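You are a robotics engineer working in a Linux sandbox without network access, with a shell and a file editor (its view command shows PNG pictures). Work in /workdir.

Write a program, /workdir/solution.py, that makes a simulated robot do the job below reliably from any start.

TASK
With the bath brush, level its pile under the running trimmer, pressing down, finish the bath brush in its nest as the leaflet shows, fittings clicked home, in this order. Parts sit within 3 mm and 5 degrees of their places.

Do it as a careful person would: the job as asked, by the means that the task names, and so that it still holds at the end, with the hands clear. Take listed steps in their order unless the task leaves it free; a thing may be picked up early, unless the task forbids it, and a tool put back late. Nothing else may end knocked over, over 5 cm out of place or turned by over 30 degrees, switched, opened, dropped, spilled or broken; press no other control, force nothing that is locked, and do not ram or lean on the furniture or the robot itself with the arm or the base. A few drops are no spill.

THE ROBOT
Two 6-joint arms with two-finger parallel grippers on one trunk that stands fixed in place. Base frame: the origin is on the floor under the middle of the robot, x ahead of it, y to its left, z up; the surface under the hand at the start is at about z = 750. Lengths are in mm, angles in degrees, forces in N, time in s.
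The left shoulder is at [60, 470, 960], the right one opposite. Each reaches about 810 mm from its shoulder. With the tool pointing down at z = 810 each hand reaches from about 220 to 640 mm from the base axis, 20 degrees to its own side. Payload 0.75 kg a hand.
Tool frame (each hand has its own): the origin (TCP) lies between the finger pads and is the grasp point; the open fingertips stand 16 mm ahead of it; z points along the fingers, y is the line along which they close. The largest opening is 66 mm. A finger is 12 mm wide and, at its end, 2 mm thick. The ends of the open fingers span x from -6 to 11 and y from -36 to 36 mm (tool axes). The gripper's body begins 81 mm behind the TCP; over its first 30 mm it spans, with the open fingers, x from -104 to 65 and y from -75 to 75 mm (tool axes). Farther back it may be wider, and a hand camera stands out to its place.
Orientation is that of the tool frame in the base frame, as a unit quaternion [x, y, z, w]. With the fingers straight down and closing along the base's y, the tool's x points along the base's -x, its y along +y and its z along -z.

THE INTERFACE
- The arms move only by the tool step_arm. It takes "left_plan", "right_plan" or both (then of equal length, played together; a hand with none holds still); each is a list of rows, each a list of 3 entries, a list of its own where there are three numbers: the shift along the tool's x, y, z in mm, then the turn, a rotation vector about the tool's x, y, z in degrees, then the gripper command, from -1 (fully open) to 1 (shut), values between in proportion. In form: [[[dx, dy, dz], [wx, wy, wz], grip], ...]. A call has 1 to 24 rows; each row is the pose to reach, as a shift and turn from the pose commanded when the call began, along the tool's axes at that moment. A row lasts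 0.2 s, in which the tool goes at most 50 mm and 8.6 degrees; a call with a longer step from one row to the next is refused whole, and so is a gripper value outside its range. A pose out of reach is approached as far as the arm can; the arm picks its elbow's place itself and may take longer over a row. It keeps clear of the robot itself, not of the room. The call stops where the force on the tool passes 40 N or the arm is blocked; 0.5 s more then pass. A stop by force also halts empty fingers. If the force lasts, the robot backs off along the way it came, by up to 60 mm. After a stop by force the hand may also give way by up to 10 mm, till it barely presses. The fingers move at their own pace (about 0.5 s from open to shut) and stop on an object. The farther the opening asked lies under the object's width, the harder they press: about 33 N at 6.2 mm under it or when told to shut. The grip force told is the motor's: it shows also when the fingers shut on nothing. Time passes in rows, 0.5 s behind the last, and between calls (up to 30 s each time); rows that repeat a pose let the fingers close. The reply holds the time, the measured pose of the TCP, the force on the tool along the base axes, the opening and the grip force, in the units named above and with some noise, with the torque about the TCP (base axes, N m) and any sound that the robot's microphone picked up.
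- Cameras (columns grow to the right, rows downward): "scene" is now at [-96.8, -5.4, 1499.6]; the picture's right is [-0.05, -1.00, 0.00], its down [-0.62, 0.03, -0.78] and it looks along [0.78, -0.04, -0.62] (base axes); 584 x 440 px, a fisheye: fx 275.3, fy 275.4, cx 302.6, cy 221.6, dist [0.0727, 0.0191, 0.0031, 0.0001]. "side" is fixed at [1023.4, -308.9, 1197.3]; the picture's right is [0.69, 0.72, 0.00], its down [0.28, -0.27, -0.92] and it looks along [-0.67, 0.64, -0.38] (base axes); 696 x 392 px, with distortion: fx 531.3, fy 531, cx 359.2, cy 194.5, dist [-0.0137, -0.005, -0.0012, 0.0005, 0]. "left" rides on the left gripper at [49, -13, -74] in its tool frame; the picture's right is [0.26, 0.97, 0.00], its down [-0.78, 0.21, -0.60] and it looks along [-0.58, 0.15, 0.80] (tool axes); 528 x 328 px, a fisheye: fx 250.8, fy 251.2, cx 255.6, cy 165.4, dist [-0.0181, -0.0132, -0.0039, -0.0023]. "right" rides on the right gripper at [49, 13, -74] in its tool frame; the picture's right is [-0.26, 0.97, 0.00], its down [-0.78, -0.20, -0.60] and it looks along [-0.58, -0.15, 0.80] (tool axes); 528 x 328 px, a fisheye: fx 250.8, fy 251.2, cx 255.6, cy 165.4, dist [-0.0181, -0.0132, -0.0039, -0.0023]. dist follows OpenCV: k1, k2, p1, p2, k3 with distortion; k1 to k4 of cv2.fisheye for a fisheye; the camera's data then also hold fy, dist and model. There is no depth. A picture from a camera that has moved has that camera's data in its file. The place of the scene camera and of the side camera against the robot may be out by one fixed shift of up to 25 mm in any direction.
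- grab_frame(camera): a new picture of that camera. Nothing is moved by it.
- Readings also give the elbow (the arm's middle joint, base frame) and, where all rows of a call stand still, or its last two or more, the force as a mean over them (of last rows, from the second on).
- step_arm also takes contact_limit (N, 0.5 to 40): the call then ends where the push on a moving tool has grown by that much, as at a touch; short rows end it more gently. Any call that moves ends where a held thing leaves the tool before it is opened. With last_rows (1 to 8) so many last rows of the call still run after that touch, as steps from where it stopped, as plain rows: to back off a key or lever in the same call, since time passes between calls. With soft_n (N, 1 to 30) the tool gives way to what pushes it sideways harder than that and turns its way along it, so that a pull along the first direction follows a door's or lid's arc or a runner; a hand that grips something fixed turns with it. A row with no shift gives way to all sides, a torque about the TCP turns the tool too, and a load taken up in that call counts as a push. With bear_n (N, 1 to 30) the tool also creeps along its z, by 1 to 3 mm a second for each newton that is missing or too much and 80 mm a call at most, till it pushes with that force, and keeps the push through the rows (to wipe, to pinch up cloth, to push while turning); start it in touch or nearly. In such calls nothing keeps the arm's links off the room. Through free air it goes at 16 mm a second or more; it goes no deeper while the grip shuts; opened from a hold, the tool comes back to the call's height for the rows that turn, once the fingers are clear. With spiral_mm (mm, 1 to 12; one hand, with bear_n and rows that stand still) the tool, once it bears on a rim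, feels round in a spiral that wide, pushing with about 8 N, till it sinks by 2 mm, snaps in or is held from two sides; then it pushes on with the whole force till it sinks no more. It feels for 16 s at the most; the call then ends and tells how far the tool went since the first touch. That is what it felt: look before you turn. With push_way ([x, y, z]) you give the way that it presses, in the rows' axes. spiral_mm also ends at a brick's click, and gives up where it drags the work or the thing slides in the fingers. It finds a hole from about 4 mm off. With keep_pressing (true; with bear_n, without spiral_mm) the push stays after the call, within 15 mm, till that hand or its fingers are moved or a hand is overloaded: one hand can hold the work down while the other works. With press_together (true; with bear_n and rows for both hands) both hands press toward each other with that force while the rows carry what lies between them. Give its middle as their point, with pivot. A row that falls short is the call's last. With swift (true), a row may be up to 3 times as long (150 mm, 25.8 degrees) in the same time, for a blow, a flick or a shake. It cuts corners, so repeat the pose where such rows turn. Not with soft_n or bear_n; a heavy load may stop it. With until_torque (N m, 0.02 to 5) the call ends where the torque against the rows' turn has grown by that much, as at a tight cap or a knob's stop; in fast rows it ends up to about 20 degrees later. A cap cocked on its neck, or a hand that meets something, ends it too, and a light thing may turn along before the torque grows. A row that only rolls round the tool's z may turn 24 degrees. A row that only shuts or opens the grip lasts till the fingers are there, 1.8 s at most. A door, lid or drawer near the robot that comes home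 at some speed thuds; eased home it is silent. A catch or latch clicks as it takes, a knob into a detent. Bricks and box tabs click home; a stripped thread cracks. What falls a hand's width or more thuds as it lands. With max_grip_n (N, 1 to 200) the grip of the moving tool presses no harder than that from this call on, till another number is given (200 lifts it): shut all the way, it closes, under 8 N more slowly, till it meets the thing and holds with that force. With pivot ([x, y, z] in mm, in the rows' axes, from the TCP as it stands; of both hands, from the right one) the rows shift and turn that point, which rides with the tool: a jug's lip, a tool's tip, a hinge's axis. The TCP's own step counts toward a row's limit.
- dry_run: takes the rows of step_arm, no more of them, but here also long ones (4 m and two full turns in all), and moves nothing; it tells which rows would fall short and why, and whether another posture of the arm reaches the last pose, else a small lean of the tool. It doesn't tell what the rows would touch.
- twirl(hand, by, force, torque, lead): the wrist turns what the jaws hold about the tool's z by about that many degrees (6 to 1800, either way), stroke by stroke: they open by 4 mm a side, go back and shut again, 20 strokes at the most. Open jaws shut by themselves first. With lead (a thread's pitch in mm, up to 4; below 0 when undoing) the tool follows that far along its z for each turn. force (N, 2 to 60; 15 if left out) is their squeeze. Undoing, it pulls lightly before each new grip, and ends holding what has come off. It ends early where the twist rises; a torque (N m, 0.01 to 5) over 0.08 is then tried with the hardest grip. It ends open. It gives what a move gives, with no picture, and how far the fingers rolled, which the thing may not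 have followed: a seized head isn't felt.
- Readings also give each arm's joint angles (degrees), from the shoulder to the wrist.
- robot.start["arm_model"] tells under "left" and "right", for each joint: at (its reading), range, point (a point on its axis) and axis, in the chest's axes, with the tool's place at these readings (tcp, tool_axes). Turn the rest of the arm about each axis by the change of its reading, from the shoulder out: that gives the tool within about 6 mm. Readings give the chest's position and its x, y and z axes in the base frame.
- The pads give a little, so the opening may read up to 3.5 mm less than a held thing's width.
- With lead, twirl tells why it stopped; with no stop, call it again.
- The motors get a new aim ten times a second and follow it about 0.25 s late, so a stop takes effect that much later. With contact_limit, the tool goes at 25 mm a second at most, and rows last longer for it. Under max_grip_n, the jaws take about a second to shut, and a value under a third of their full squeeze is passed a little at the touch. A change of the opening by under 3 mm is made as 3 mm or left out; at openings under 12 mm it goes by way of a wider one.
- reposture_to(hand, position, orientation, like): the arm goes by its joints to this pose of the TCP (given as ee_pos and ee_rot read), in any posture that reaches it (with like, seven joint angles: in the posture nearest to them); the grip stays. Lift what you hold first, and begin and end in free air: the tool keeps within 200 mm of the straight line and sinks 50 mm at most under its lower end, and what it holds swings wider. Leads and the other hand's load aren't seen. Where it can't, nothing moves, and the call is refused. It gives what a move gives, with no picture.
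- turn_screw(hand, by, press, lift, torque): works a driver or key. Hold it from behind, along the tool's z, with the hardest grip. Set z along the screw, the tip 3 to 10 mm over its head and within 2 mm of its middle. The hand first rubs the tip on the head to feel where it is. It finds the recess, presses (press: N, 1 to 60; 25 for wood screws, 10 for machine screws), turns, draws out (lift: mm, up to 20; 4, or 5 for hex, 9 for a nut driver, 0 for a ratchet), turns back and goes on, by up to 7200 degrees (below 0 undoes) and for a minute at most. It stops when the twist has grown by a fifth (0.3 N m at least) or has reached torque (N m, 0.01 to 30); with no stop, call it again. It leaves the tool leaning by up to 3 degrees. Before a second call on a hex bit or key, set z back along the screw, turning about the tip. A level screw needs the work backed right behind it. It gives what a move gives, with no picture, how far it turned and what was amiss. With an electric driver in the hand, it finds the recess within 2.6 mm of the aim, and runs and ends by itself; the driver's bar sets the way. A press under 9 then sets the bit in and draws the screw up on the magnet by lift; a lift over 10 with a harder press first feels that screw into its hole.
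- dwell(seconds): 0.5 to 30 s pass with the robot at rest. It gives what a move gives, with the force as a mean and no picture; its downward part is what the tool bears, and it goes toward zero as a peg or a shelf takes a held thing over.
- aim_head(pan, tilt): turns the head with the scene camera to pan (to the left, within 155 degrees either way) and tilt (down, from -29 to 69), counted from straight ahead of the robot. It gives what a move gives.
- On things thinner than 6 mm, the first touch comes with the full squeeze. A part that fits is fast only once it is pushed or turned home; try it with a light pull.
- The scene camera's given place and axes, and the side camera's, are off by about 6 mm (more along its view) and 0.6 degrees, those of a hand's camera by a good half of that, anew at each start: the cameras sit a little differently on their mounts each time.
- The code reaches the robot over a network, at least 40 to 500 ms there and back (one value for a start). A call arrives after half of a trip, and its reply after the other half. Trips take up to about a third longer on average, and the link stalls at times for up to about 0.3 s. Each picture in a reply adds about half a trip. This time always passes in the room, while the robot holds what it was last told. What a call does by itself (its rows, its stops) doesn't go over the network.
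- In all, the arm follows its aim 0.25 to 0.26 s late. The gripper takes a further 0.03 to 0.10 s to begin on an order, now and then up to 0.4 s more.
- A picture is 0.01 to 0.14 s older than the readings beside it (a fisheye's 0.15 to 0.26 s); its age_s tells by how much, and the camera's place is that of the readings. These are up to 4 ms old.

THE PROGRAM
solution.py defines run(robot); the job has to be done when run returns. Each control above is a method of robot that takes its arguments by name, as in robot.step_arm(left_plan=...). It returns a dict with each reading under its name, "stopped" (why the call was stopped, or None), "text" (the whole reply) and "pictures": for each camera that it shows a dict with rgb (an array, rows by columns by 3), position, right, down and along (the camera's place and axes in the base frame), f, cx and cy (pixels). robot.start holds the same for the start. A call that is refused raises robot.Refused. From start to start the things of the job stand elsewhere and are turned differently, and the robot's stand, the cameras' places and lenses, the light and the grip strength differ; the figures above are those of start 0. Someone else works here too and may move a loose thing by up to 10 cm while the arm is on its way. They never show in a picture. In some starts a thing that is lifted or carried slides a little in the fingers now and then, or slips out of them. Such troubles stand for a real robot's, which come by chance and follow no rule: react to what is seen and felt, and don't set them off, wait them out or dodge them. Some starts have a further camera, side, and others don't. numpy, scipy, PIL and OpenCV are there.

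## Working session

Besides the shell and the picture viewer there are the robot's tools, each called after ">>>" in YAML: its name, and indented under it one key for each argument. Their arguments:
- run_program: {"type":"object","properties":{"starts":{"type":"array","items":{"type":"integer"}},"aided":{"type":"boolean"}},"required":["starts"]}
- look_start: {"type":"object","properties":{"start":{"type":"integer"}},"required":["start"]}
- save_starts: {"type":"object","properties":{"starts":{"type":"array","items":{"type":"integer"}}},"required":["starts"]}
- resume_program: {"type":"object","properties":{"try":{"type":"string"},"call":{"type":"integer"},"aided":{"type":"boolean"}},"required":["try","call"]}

Start 0 reads:
clock: 0.0
left_ee_pos: [335.5, 289.5, 1013.4]
left_ee_rot: [0.001, 1.0, 0.006, -0.008]
left_ft_force: [-0.2, -0.7, 0.8]
left_moment: [0.02, 0.04, 0.0]
left_width: 66.1
left_finger_force: 0.0
left_joint angles: [33.3, -4.1, 0.0, 103.8, -0.1, 81.5, 33.2]
left_elbow: [92.0, 448.8, 1264.0]
right_ee_pos: [346.4, -56.7, 960.6]
right_ee_rot: [-0.004, 1.0, -0.009, -0.007]
right_ft_force: [-0.1, -0.6, -0.6]
right_moment: [0.03, 0.0, 0.02]
right_width: 66.1
right_finger_force: 0.0
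right_joint angles: [55.2, 31.7, 0.0, 62.8, 0.1, 86.8, 54.7]
right_elbow: [179.0, -299.0, 1184.1]
chest position: [-0.1, -0.2, 960.1]
chest axes: [[1.0, 0.0, 0.0], [0.0, 1.0, 0.0], [0.0, 0.0, 1.0]]
head pan, tilt: [-2.8, 38.4]
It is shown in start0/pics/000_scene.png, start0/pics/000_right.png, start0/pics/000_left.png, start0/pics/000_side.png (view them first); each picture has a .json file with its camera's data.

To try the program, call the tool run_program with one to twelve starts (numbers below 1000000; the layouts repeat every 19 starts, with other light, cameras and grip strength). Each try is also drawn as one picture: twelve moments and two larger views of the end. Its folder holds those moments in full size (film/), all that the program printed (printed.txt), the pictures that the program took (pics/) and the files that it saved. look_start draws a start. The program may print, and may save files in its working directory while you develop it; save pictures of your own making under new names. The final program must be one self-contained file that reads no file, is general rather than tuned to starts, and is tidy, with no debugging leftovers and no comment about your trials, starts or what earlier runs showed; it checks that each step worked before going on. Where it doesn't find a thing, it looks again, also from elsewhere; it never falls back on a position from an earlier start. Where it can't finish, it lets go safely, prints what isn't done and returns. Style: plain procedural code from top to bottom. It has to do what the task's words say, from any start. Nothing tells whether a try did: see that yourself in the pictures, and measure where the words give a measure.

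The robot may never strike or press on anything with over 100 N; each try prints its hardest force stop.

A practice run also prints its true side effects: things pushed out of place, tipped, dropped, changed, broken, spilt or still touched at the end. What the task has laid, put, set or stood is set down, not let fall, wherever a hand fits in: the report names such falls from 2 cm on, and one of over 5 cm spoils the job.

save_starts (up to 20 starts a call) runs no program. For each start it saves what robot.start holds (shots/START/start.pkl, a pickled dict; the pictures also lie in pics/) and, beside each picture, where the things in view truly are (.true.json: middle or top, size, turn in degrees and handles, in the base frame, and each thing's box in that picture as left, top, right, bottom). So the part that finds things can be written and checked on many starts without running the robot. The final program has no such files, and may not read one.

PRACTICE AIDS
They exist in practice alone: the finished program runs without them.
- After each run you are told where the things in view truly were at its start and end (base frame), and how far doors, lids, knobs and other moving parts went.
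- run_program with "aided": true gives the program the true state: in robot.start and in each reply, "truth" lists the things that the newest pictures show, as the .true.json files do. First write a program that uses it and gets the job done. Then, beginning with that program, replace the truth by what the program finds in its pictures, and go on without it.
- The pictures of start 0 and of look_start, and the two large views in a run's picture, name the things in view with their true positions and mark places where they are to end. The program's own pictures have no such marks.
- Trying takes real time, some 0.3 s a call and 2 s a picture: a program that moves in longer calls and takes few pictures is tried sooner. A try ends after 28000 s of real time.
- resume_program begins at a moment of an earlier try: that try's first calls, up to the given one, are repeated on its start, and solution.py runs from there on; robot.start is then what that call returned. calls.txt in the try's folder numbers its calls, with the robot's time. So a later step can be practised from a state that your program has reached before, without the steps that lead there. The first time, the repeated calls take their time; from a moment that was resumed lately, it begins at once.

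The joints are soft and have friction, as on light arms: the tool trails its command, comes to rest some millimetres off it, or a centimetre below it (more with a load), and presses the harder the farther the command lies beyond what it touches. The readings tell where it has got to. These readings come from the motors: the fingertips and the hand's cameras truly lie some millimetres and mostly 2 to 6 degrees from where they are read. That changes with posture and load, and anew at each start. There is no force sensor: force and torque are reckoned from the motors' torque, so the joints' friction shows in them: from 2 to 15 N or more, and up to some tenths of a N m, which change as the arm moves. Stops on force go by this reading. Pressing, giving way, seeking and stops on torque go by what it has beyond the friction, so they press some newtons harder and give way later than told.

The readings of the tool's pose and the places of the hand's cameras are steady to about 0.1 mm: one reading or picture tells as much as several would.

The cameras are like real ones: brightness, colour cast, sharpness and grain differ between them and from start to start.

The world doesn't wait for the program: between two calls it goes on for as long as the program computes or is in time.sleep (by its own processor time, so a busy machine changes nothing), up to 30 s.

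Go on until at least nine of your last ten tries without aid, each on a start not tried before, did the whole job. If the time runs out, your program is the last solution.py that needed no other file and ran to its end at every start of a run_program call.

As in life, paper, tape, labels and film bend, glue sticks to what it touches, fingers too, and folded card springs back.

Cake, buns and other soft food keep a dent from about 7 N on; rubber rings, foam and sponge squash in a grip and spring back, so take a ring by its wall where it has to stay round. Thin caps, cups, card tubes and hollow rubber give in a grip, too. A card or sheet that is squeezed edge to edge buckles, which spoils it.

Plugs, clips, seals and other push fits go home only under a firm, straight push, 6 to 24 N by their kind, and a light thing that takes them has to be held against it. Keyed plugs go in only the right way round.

```bash
cd /workdir && ls -laR . | head -50 && cat start0/pics/*.json
```

```text
.:
total 16
drwxr-xr-x  4 agent agent 4096 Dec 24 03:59 .
drwxr-xr-x 22 root  root  4096 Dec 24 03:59 ..
drwxr-xr-x  2 agent agent 4096 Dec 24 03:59 pics
drwxr-xr-x  3 agent agent 4096 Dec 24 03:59 start0

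./pics:
total 8
drwxr-xr-x 2 agent agent 4096 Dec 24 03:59 .
drwxr-xr-x 4 agent agent 4096 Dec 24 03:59 ..

./start0:
total 12
drwxr-xr-x 3 agent agent 4096 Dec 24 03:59 .
drwxr-xr-x 4 agent agent 4096 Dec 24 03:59 ..
drwxr-xr-x 2 agent agent 4096 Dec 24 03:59 pics

./start0/pics:
total 1348
drwxr-xr-x 2 agent agent   4096 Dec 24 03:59 .
drwxr-xr-x 3 agent agent   4096 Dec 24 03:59 ..
-rw-r--r-- 1 agent agent    274 Jan  1  1970 000_left.json
-rw-r--r-- 1 agent agent 256546 Jan  1  1970 000_left.png
-rw-r--r-- 1 agent agent    277 Jan  1  1970 000_right.json
-rw-r--r-- 1 agent agent 270966 Jan  1  1970 000_right.png
-rw-r--r-- 1 agent agent    270 Jan  1  1970 000_scene.json
-rw-r--r-- 1 agent agent 368651 Jan  1  1970 000_scene.png
-rw-r--r-- 1 agent agent    275 Jan  1  1970 000_side.json
-rw-r--r-- 1 agent agent 447282 Jan  1  1970 000_side.png
{"position": [287.6, 275.9, 1088.5], "right": [-0.2544, 0.967, 0.0156], "down": [0.7855, 0.1972, 0.5868], "along": [0.5643, 0.1615, -0.8097], "f": 250.8, "cx": 255.6, "cy": 165.4, "fy": 251.2, "dist": [-0.0181, -0.0132, -0.0039, -0.0023], "model": "fisheye", "age_s": 0.208}{"position": [299.2, -42.6, 1034.8], "right": [0.2472, 0.9687, -0.0214], "down": [0.7859, -0.1875, 0.5892], "along": [0.5668, -0.1624, -0.8076], "f": 250.8, "cx": 255.6, "cy": 165.4, "fy": 251.2, "dist": [-0.0181, -0.0132, -0.0039, -0.0023], "model": "fisheye", "age_s": 0.161}{"position": [-96.8, -5.4, 1499.6], "right": [-0.049, -0.9988, 0.0], "down": [-0.6199, 0.0304, -0.7841], "along": [0.7832, -0.0385, -0.6206], "f": 275.3, "cx": 302.6, "cy": 221.6, "fy": 275.4, "dist": [0.0727, 0.0191, 0.0031, 0.0001], "model": "fisheye", "age_s": 0.225}{"position": [1023.4, -308.9, 1197.3], "right": [0.6922, 0.7217, 0.0], "down": [0.2769, -0.2655, -0.9235], "along": [-0.6665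, 0.6392, -0.3836], "f": 531.3, "cx": 359.2, "cy": 194.5, "fy": 531.0, "dist": [-0.0137, -0.005, -0.0012, 0.0005, 0], "model": "radial", "age_s": 0.14}
```

View /workdir/start0/pics/000_scene.png

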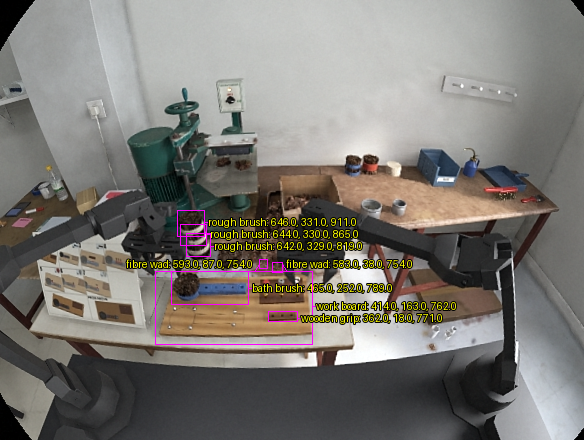

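View /workdir/start0/pics/000_right.png

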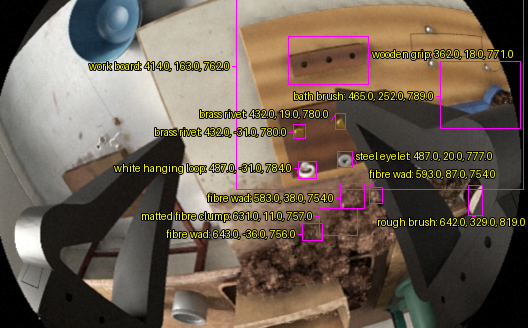

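View /workdir/start0/pics/000_left.png

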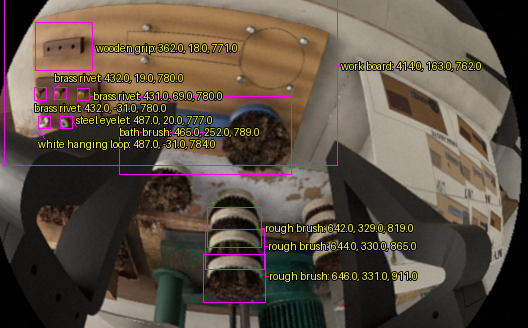

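View /workdir/start0/pics/000_side.png

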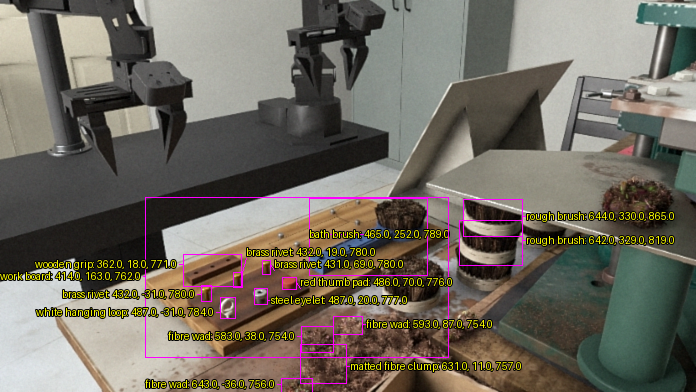

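>>> save_starts:
  starts: [0,1,2,3,4,5,6,7,8,9,10,11,12,13,14,15,16,17,18]

```text
shots/0: start.pkl, pics/000_scene.true.json, pics/000_right.true.json, pics/000_left.true.json, pics/000_side.true.json
shots/1: start.pkl, pics/000_scene.true.json, pics/000_right.true.json, pics/000_left.true.json, pics/000_side.true.json
shots/2: start.pkl, pics/000_scene.true.json, pics/000_right.true.json, pics/000_left.true.json, pics/000_side.true.json
shots/3: start.pkl, pics/000_scene.true.json, pics/000_right.true.json, pics/000_left.true.json, pics/000_side.true.json
shots/4: start.pkl, pics/000_scene.true.json, pics/000_right.true.json, pics/000_left.true.json, pics/000_side.true.json
shots/5: start.pkl, pics/000_scene.true.json, pics/000_right.true.json, pics/000_left.true.json, pics/000_side.true.json
shots/6: start.pkl, pics/000_scene.true.json, pics/000_right.true.json, pics/000_left.true.json, pics/000_side.true.json
shots/7: start.pkl, pics/000_scene.true.json, pics/000_right.true.json, pics/000_left.true.json, pics/000_side.true.json
shots/8: start.pkl, pics/000_scene.true.json, pics/000_right.true.json, pics/000_left.true.json, pics/000_side.true.json
shots/9: start.pkl, pics/000_scene.true.json, pics/000_right.true.json, pics/000_left.true.json, pics/000_side.true.json
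shots/10: start.pkl, pics/000_scene.true.json, pics/000_right.true.json, pics/000_left.true.json, pics/000_side.true.json
shots/11: start.pkl, pics/000_scene.true.json, pics/000_right.true.json, pics/000_left.true.json, pics/000_side.true.json
shots/12: start.pkl, pics/000_scene.true.json, pics/000_right.true.json, pics/000_left.true.json, pics/000_side.true.json
shots/13: start.pkl, pics/000_scene.true.json, pics/000_right.true.json, pics/000_left.true.json, pics/000_side.true.json
shots/14: start.pkl, pics/000_scene.true.json, pics/000_right.true.json, pics/000_left.true.json, pics/000_side.true.json
shots/15: start.pkl, pics/000_scene.true.json, pics/000_right.true.json, pics/000_left.true.json, pics/000_side.true.json
shots/16: start.pkl, pics/000_scene.true.json, pics/000_right.true.json, pics/000_left.true.json, pics/000_side.true.json
shots/17: start.pkl, pics/000_scene.true.json, pics/000_right.true.json, pics/000_left.true.json, pics/000_side.true.json
shots/18: start.pkl, pics/000_scene.true.json, pics/000_right.true.json, pics/000_left.true.json, pics/000_side.true.json
```

>>> look_start:
  start: 1

```text
clock: 0.0
left_ee_pos: [310.6, 170.5, 1075.0]
left_ee_rot: [0.001, 1.0, 0.008, -0.007]
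left_ft_force: [-0.5, -0.1, 0.2]
left_moment: [0.0, -0.04, -0.01]
left_width: 66.0
left_finger_force: 0.1
left_joint angles: [50.1, 7.1, 0.0, 78.3, 0.0, 95.9, 49.9]
left_elbow: [122.1, 396.1, 1249.9]
right_ee_pos: [329.3, -126.3, 1017.7]
right_ee_rot: [-0.002, 1.0, -0.008, -0.006]
right_ft_force: [0.5, 0.5, -0.3]
right_moment: [-0.01, 0.02, 0.02]
right_width: 66.0
right_finger_force: 0.0
right_joint angles: [51.9, 16.2, 0.0, 76.4, 0.0, 88.5, 51.7]
right_elbow: [147.1, -358.9, 1231.1]
chest position: [-0.1, 0.2, 960.1]
chest axes: [[1.0, 0.0, 0.0], [0.0, 1.0, 0.0], [0.0, 0.0, 1.0]]
head pan, tilt: [36.8, 44.4]
pictures: runs/002_start1/pics/000_scene.png, runs/002_start1/pics/000_right.png, runs/002_start1/pics/000_left.png, runs/002_start1/pics/000_side.png
```

```bash
cd /workdir && ls shots/0 shots/0/pics; for c in scene right left side; do echo $c; cat shots/0/pics/000_$c.true.json; echo; done; python3 -c "
import pickle
d=pickle.load(open('shots/0/start.pkl','rb'))
for k,v in d.items():
    if k=='pictures':
        for c,p in v.items(): print(c,{a:(b if a!='rgb' else b.shape) for a,b in p.items()})
    else: print(k,v)
"; nproc; free -g; python3 -V; pip list 2>/dev/null
```

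```text
shots/0:
pics
start.pkl

shots/0/pics:
000_left.json
000_left.png
000_left.true.json
000_right.json
000_right.png
000_right.true.json
000_scene.json
000_scene.png
000_scene.true.json
000_side.json
000_side.png
000_side.true.json
scene
{"time_s": 0.0, "things": [{"name": "bath brush", "centre": [465.0, 252.0, 789.0], "size": [238.0, 84.0, 46.0], "yaw": -89.0, "tilt": 0, "foot_top_z": [766.0, 812.0], "box": [171, 271, 248, 304]}, {"name": "work board", "centre": [414.0, 163.0, 762.0], "size": [460.0, 220.0, 24.0], "yaw": -89.0, "tilt": 0, "foot_top_z": [750.0, 774.0], "box": [155, 271, 312, 344]}, {"name": "wooden grip", "centre": [362.0, 18.0, 771.0], "size": [84.0, 24.0, 11.0], "yaw": -89.0, "tilt": 0, "foot_top_z": [766.0, 777.0], "box": [268, 311, 297, 321]}, {"name": "brass rivet", "centre": [431.0, 69.0, 780.0], "size": [12.0, 12.0, 28.0], "yaw": -89.0, "tilt": 0, "foot_top_z": [766.0, 794.0]}, {"name": "brass rivet", "centre": [432.0, 19.0, 780.0], "size": [12.0, 12.0, 28.0], "yaw": -89.0, "tilt": 0, "foot_top_z": [766.0, 794.0]}, {"name": "brass rivet", "centre": [432.0, -31.0, 780.0], "size": [12.0, 12.0, 28.0], "yaw": -89.0, "tilt": 0, "foot_top_z": [766.0, 794.0]}, {"name": "red thumb pad", "centre": [486.0, 70.0, 776.0], "size": [20.0, 20.0, 20.0], "yaw": -89.0, "tilt": 0, "foot_top_z": [766.0, 786.0]}, {"name": "steel eyelet", "centre": [487.0, 20.0, 777.0], "size": [18.0, 18.0, 23.0], "yaw": -89.0, "tilt": 0, "foot_top_z": [766.0, 789.0]}, {"name": "white hanging loop", "centre": [487.0, -31.0, 784.0], "size": [23.0, 12.0, 36.0], "yaw": -89.0, "tilt": 0, "foot_top_z": [766.0, 802.0]}, {"name": "rough brush", "centre": [646.0, 331.0, 911.0], "size": [84.0, 84.0, 46.0], "yaw": 60.0, "tilt": 0, "foot_top_z": [888.0, 934.0], "box": [177, 210, 204, 236]},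 {"name": "fibre wad", "centre": [583.0, 38.0, 754.0], "corners": [[602.0, 40.0, 753.0], [574.0, 53.0, 753.0], [564.0, 36.0, 754.0], [591.0, 23.0, 754.0]], "top_z": 761.0, "box": [272, 262, 282, 272]}, {"name": "rough brush", "centre": [644.0, 330.0, 865.0], "size": [84.0, 84.0, 46.0], "yaw": 10.0, "tilt": 0, "foot_top_z": [842.0, 888.0], "box": [180, 224, 206, 245]}, {"name": "fibre wad", "centre": [593.0, 87.0, 754.0], "corners": [[601.0, 99.0, 754.0], [584.0, 101.0, 752.0], [582.0, 79.0, 755.0], [606.0, 80.0, 754.0]], "top_z": 760.0, "box": [259, 259, 267, 268]}, {"name": "matted fibre clump", "centre": [631.0, 11.0, 757.0], "size": [54.0, 36.0, 15.0], "yaw": -90.0, "tilt": 0, "foot_top_z": [750.0, 765.0]}, {"name": "rough brush", "centre": [642.0, 329.0, 819.0], "size": [84.0, 84.0, 46.0], "yaw": -40.0, "tilt": 0, "foot_top_z": [796.0, 842.0], "box": [186, 233, 210, 256]}, {"name": "fibre wad", "centre": [643.0, -36.0, 756.0], "corners": [[655.0, -42.0, 758.0], [650.0, -26.0, 754.0], [631.0, -28.0, 756.0], [633.0, -46.0, 754.0]], "top_z": 764.0}]}
right
{"time_s": 0.0, "things": [{"name": "bath brush", "centre": [465.0, 252.0, 789.0], "size": [238.0, 84.0, 46.0], "yaw": -89.0, "tilt": 0, "foot_top_z": [766.0, 812.0], "box": [440, 61, 520, 128]}, {"name": "work board", "centre": [414.0, 163.0, 762.0], "size": [460.0, 220.0, 24.0], "yaw": -89.0, "tilt": 0, "foot_top_z": [750.0, 774.0], "box": [236, -61, 523, 189]}, {"name": "wooden grip", "centre": [362.0, 18.0, 771.0], "size": [84.0, 24.0, 11.0], "yaw": -89.0, "tilt": 0, "foot_top_z": [766.0, 777.0], "box": [288, 36, 368, 84]}, {"name": "brass rivet", "centre": [431.0, 69.0, 780.0], "size": [12.0, 12.0, 28.0], "yaw": -89.0, "tilt": 0, "foot_top_z": [766.0, 794.0]}, {"name": "brass rivet", "centre": [432.0, 19.0, 780.0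], "size": [12.0, 12.0, 28.0], "yaw": -89.0, "tilt": 0, "foot_top_z": [766.0, 794.0], "box": [335, 113, 345, 129]}, {"name": "brass rivet", "centre": [432.0, -31.0, 780.0], "size": [12.0, 12.0, 28.0], "yaw": -89.0, "tilt": 0, "foot_top_z": [766.0, 794.0], "box": [293, 124, 305, 138]}, {"name": "red thumb pad", "centre": [486.0, 70.0, 776.0], "size": [20.0, 20.0, 20.0], "yaw": -89.0, "tilt": 0, "foot_top_z": [766.0, 786.0]}, {"name": "steel eyelet", "centre": [487.0, 20.0, 777.0], "size": [18.0, 18.0, 23.0], "yaw": -89.0, "tilt": 0, "foot_top_z": [766.0, 789.0], "box": [337, 151, 352, 167]}, {"name": "white hanging loop", "centre": [487.0, -31.0, 784.0], "size": [23.0, 12.0, 36.0], "yaw": -89.0, "tilt": 0, "foot_top_z": [766.0, 802.0], "box": [298, 161, 316, 178]}, {"name": "rough brush", "centre": [646.0, 331.0, 911.0], "size": [84.0, 84.0, 46.0], "yaw": 60.0, "tilt": 0, "foot_top_z": [888.0, 934.0]}, {"name": "fibre wad", "centre": [583.0, 38.0, 754.0], "corners": [[602.0, 40.0, 753.0], [574.0, 53.0, 753.0], [564.0, 36.0, 754.0], [591.0, 23.0, 754.0]], "top_z": 761.0, "box": [340, 183, 364, 208]}, {"name": "rough brush", "centre": [644.0, 330.0, 865.0], "size": [84.0, 84.0, 46.0], "yaw": 10.0, "tilt": 0, "foot_top_z": [842.0, 888.0]}, {"name": "fibre wad", "centre": [593.0, 87.0, 754.0], "corners": [[601.0, 99.0, 754.0], [584.0, 101.0, 752.0], [582.0, 79.0, 755.0], [606.0, 80.0, 754.0]], "top_z": 760.0, "box": [369, 187, 382, 203]}, {"name": "matted fibre clump", "centre": [631.0, 11.0, 757.0], "size": [54.0, 36.0, 15.0], "yaw": -90.0, "tilt": 0, "foot_top_z": [750.0, 765.0], "box": [319, 208, 357, 235]}, {"name": "rough brush", "centre": [642.0, 329.0, 819.0], "size": [84.0, 84.0, 46.0], "yaw": -40.0, "tilt": 0, "foot_top_z": [796.0, 842.0], "box": [468, 185, 482, 215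]}, {"name": "fibre wad", "centre": [643.0, -36.0, 756.0], "corners": [[655.0, -42.0, 758.0], [650.0, -26.0, 754.0], [631.0, -28.0, 756.0], [633.0, -46.0, 754.0]], "top_z": 764.0, "box": [302, 223, 322, 240]}]}
left
{"time_s": 0.0, "things": [{"name": "bath brush", "centre": [465.0, 252.0, 789.0], "size": [238.0, 84.0, 46.0], "yaw": -89.0, "tilt": 0, "foot_top_z": [766.0, 812.0], "box": [119, 96, 291, 174]}, {"name": "work board", "centre": [414.0, 163.0, 762.0], "size": [460.0, 220.0, 24.0], "yaw": -89.0, "tilt": 0, "foot_top_z": [750.0, 774.0], "box": [4, -38, 337, 165]}, {"name": "wooden grip", "centre": [362.0, 18.0, 771.0], "size": [84.0, 24.0, 11.0], "yaw": -89.0, "tilt": 0, "foot_top_z": [766.0, 777.0], "box": [35, 22, 92, 70]}, {"name": "brass rivet", "centre": [431.0, 69.0, 780.0], "size": [12.0, 12.0, 28.0], "yaw": -89.0, "tilt": 0, "foot_top_z": [766.0, 794.0], "box": [77, 88, 89, 100]}, {"name": "brass rivet", "centre": [432.0, 19.0, 780.0], "size": [12.0, 12.0, 28.0], "yaw": -89.0, "tilt": 0, "foot_top_z": [766.0, 794.0], "box": [54, 87, 66, 99]}, {"name": "brass rivet", "centre": [432.0, -31.0, 780.0], "size": [12.0, 12.0, 28.0], "yaw": -89.0, "tilt": 0, "foot_top_z": [766.0, 794.0], "box": [34, 87, 46, 100]}, {"name": "red thumb pad", "centre": [486.0, 70.0, 776.0], "size": [20.0, 20.0, 20.0], "yaw": -89.0, "tilt": 0, "foot_top_z": [766.0, 786.0]}, {"name": "steel eyelet", "centre": [487.0, 20.0, 777.0], "size": [18.0, 18.0, 23.0], "yaw": -89.0, "tilt": 0, "foot_top_z": [766.0, 789.0], "box": [60, 116, 72, 128]}, {"name": "white hanging loop", "centre": [487.0, -31.0, 784.0], "size": [23.0, 12.0, 36.0], "yaw": -89.0, "tilt": 0, "foot_top_z": [766.0, 802.0], "box": [38, 116, 50, 128]}, {"name": "rough brush", "centre": [646.0, 331.0, 911.0], "size": [84.0,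 84.0, 46.0], "yaw": 60.0, "tilt": 0, "foot_top_z": [888.0, 934.0], "box": [203, 254, 265, 302]}, {"name": "fibre wad", "centre": [583.0, 38.0, 754.0], "corners": [[602.0, 40.0, 753.0], [574.0, 53.0, 753.0], [564.0, 36.0, 754.0], [591.0, 23.0, 754.0]], "top_z": 761.0}, {"name": "rough brush", "centre": [644.0, 330.0, 865.0], "size": [84.0, 84.0, 46.0], "yaw": 10.0, "tilt": 0, "foot_top_z": [842.0, 888.0], "box": [205, 229, 264, 269]}, {"name": "fibre wad", "centre": [593.0, 87.0, 754.0], "corners": [[601.0, 99.0, 754.0], [584.0, 101.0, 752.0], [582.0, 79.0, 755.0], [606.0, 80.0, 754.0]], "top_z": 760.0}, {"name": "matted fibre clump", "centre": [631.0, 11.0, 757.0], "size": [54.0, 36.0, 15.0], "yaw": -90.0, "tilt": 0, "foot_top_z": [750.0, 765.0]}, {"name": "rough brush", "centre": [642.0, 329.0, 819.0], "size": [84.0, 84.0, 46.0], "yaw": -40.0, "tilt": 0, "foot_top_z": [796.0, 842.0], "box": [207, 207, 261, 247]}, {"name": "fibre wad", "centre": [643.0, -36.0, 756.0], "corners": [[655.0, -42.0, 758.0], [650.0, -26.0, 754.0], [631.0, -28.0, 756.0], [633.0, -46.0, 754.0]], "top_z": 764.0}]}
side
{"time_s": 0.0, "things": [{"name": "bath brush", "centre": [465.0, 252.0, 789.0], "size": [238.0, 84.0, 46.0], "yaw": -89.0, "tilt": 0, "foot_top_z": [766.0, 812.0], "box": [309, 198, 427, 275]}, {"name": "work board", "centre": [414.0, 163.0, 762.0], "size": [460.0, 220.0, 24.0], "yaw": -89.0, "tilt": 0, "foot_top_z": [750.0, 774.0], "box": [145, 197, 448, 357]}, {"name": "wooden grip", "centre": [362.0, 18.0, 771.0], "size": [84.0, 24.0, 11.0], "yaw": -89.0, "tilt": 0, "foot_top_z": [766.0, 777.0], "box": [183, 254, 241, 286]}, {"name": "brass rivet", "centre": [431.0, 69.0, 780.0], "size": [12.0, 12.0, 28.0], "yaw": -89.0, "tilt": 0, "foot_top_z": [766.0, 794.0], "box": [262,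 260, 270, 274]}, {"name": "brass rivet", "centre": [432.0, 19.0, 780.0], "size": [12.0, 12.0, 28.0], "yaw": -89.0, "tilt": 0, "foot_top_z": [766.0, 794.0], "box": [233, 272, 242, 287]}, {"name": "brass rivet", "centre": [432.0, -31.0, 780.0], "size": [12.0, 12.0, 28.0], "yaw": -89.0, "tilt": 0, "foot_top_z": [766.0, 794.0], "box": [201, 285, 211, 301]}, {"name": "red thumb pad", "centre": [486.0, 70.0, 776.0], "size": [20.0, 20.0, 20.0], "yaw": -89.0, "tilt": 0, "foot_top_z": [766.0, 786.0], "box": [282, 277, 296, 289]}, {"name": "steel eyelet", "centre": [487.0, 20.0, 777.0], "size": [18.0, 18.0, 23.0], "yaw": -89.0, "tilt": 0, "foot_top_z": [766.0, 789.0], "box": [254, 288, 267, 304]}, {"name": "white hanging loop", "centre": [487.0, -31.0, 784.0], "size": [23.0, 12.0, 36.0], "yaw": -89.0, "tilt": 0, "foot_top_z": [766.0, 802.0], "box": [220, 297, 235, 318]}, {"name": "rough brush", "centre": [646.0, 331.0, 911.0], "size": [84.0, 84.0, 46.0], "yaw": 60.0, "tilt": 0, "foot_top_z": [888.0, 934.0]}, {"name": "fibre wad", "centre": [583.0, 38.0, 754.0], "corners": [[602.0, 40.0, 753.0], [574.0, 53.0, 753.0], [564.0, 36.0, 754.0], [591.0, 23.0, 754.0]], "top_z": 761.0, "box": [301, 326, 333, 352]}, {"name": "rough brush", "centre": [644.0, 330.0, 865.0], "size": [84.0, 84.0, 46.0], "yaw": 10.0, "tilt": 0, "foot_top_z": [842.0, 888.0], "box": [463, 199, 522, 236]}, {"name": "fibre wad", "centre": [593.0, 87.0, 754.0], "corners": [[601.0, 99.0, 754.0], [584.0, 101.0, 752.0], [582.0, 79.0, 755.0], [606.0, 80.0, 754.0]], "top_z": 760.0, "box": [333, 316, 362, 334]}, {"name": "matted fibre clump", "centre": [631.0, 11.0, 757.0], "size": [54.0, 36.0, 15.0], "yaw": -90.0, "tilt": 0, "foot_top_z": [750.0, 765.0], "box": [300, 344, 346, 383]}, {"name": "rough brush", "centre": [642.0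, 329.0, 819.0], "size": [84.0, 84.0, 46.0], "yaw": -40.0, "tilt": 0, "foot_top_z": [796.0, 842.0], "box": [459, 220, 522, 265]}, {"name": "fibre wad", "centre": [643.0, -36.0, 756.0], "corners": [[655.0, -42.0, 758.0], [650.0, -26.0, 754.0], [631.0, -28.0, 756.0], [633.0, -46.0, 754.0]], "top_z": 764.0, "box": [281, 378, 312, 399]}]}
stopped None
text clock: 0.0
left_ee_pos: [335.5, 289.5, 1013.4]
left_ee_rot: [0.001, 1.0, 0.006, -0.008]
left_ft_force: [-0.2, -0.7, 0.8]
left_moment: [0.02, 0.04, 0.0]
left_width: 66.1
left_finger_force: 0.0
left_joint angles: [33.3, -4.1, 0.0, 103.8, -0.1, 81.5, 33.2]
left_elbow: [92.0, 448.8, 1264.0]
right_ee_pos: [346.4, -56.7, 960.6]
right_ee_rot: [-0.004, 1.0, -0.009, -0.007]
right_ft_force: [-0.1, -0.6, -0.6]
right_moment: [0.03, 0.0, 0.02]
right_width: 66.1
right_finger_force: 0.0
right_joint angles: [55.2, 31.7, 0.0, 62.8, 0.1, 86.8, 54.7]
right_elbow: [179.0, -299.0, 1184.1]
chest position: [-0.1, -0.2, 960.1]
chest axes: [[1.0, 0.0, 0.0], [0.0, 1.0, 0.0], [0.0, 0.0, 1.0]]
head pan, tilt: [-2.8, 38.4]
clock 0.0
left_ee_pos [335.5, 289.5, 1013.4]
left_ee_rot [0.001, 1.0, 0.006, -0.008]
left_ft_force [-0.2, -0.7, 0.8]
left_moment [0.02, 0.04, 0.0]
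left_width 66.1
left_finger_force 0.0
left_joint angles [33.3, -4.1, 0.0, 103.8, -0.1, 81.5, 33.2]
left_elbow [92.0, 448.8, 1264.0]
right_ee_pos [346.4, -56.7, 960.6]
right_ee_rot [-0.004, 1.0, -0.009, -0.007]
right_ft_force [-0.1, -0.6, -0.6]
right_moment [0.03, 0.0, 0.02]
right_width 66.1
right_finger_force 0.0
right_joint angles [55.2, 31.7, 0.0, 62.8, 0.1, 86.8, 54.7]
right_elbow [179.0, -299.0, 1184.1]
chest position [-0.1, -0.2, 960.1]
chest axes [[1.0, 0.0, 0.0], [0.0, 1.0, 0.0], [0.0, 0.0, 1.0]]
head pan, tilt [-2.8, 38.4]
scene {'position': array([ -96.8,   -5.4, 1499.6]), 'right': array([-0.049 , -0.9988,  0.    ]), 'down': array([-0.6199,  0.0304, -0.7841]), 'along': array([ 0.7832, -0.0385, -0.6206]), 'f': 275.3, 'cx': 302.6, 'cy': 221.6, 'fy': 275.4, 'dist': array([0.0727, 0.0191, 0.0031, 0.0001]), 'model': 'fisheye', 'age_s': 0.225, 'rgb': (440, 584, 3)}
right {'position': array([ 299.2,  -42.6, 1034.8]), 'right': array([ 0.2472,  0.9687, -0.0214]), 'down': array([ 0.7859, -0.1875,  0.5892]), 'along': array([ 0.5668, -0.1624, -0.8076]), 'f': 250.8, 'cx': 255.6, 'cy': 165.4, 'fy': 251.2, 'dist': array([-0.0181, -0.0132, -0.0039, -0.0023]), 'model': 'fisheye', 'age_s': 0.161, 'rgb': (328, 528, 3)}
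left {'position': array([ 287.6,  275.9, 1088.5]), 'right': array([-0.2544,  0.967 ,  0.0156]), 'down': array([0.7855, 0.1972, 0.5868]), 'along': array([ 0.5643,  0.1615, -0.8097]), 'f': 250.8, 'cx': 255.6, 'cy': 165.4, 'fy': 251.2, 'dist': array([-0.0181, -0.0132, -0.0039, -0.0023]), 'model': 'fisheye', 'age_s': 0.208, 'rgb': (328, 528, 3)}
side {'position': array([1023.4, -308.9, 1197.3]), 'right': array([0.6922, 0.7217, 0.    ]), 'down': array([ 0.2769, -0.2655, -0.9235]), 'along': array([-0.6665,  0.6392, -0.3836]), 'f': 531.3, 'cx': 359.2, 'cy': 194.5, 'fy': 531.0, 'dist': array([-0.0137, -0.005 , -0.0012,  0.0005,  0.    ]), 'model': 'radial', 'age_s': 0.14, 'rgb': (392, 696, 3)}
arm_model {'left': {'at': [33.28, -4.13, 0.0, 103.79, -0.05, 81.51, 33.16], 'range': [[-175.0, 175.0], [-104.0, 70.0], [0.0, 0.0], [2.0, 178.0], [-175.0, 175.0], [-105.0, 126.0], [-175.0, 175.0]], 'point': [[60.0, 470.0, -48.0], [60.0, 470.0, 0.0], [60.0, 470.0, 0.0], [91.6, 449.3, 303.5], [256.4, 341.1, 269.9], [338.9, 287.0, 253.1], [337.1, 288.3, 148.4]], 'axis': [[0.0, 0.0, -1.0], [0.5487, 0.836, 0.0], [0.0, 0.0, 0.0], [0.5487, 0.836, 0.0], [-0.8242, 0.5409, 0.1679], [0.5488, 0.836, 0.0009], [0.0167, -0.012, 0.9998]], 'slides': [False, False, False, False, False, False, False], 'tcp': [335.6, 289.4, 53.4], 'tool_axes': [[-0.9999, 0.0014, 0.016], [0.0016, 0.9999, 0.012], [-0.0159, 0.012, -0.9998]]}, 'right': {'at': [55.24, 31.72, 0.0, 62.79, 0.09, 86.82, 54.68], 'range': [[-175.0, 175.0], [-104.0, 70.0], [0.0, 0.0], [2.0, 178.0], [-175.0, 175.0], [-105.0, 126.0], [-175.0, 175.0]], 'point': [[60.0, -470.0, -48.1], [60.0, -470.0, 0.0], [60.0, -470.0, 0.0], [178.8, -298.8, 223.9], [292.5, -135.0, 208.1], [349.3, -53.1, 200.2], [347.8, -55.0, 95.5]], 'axis': [[0.0, 0.0, 1.0], [-0.8215, 0.5702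, 0.0], [0.0, 0.0, 0.0], [-0.8215, 0.5702, 0.0], [0.5684, 0.819, -0.0787], [-0.8215, 0.5703, 0.0016], [-0.0146, -0.0183, -0.9997]], 'slides': [False, False, False, False, False, False, False], 'tcp': [346.5, -56.8, 0.6], 'tool_axes': [[-0.9999, -0.0087, 0.014], [-0.009, 0.9998, -0.0182], [-0.0138, -0.0183, -0.9997]]}}
2
               total        used        free      shared  buff/cache   available
Mem:               3           0           3           0           0           3
Swap:              0           0           0
Python 3.13.15
```

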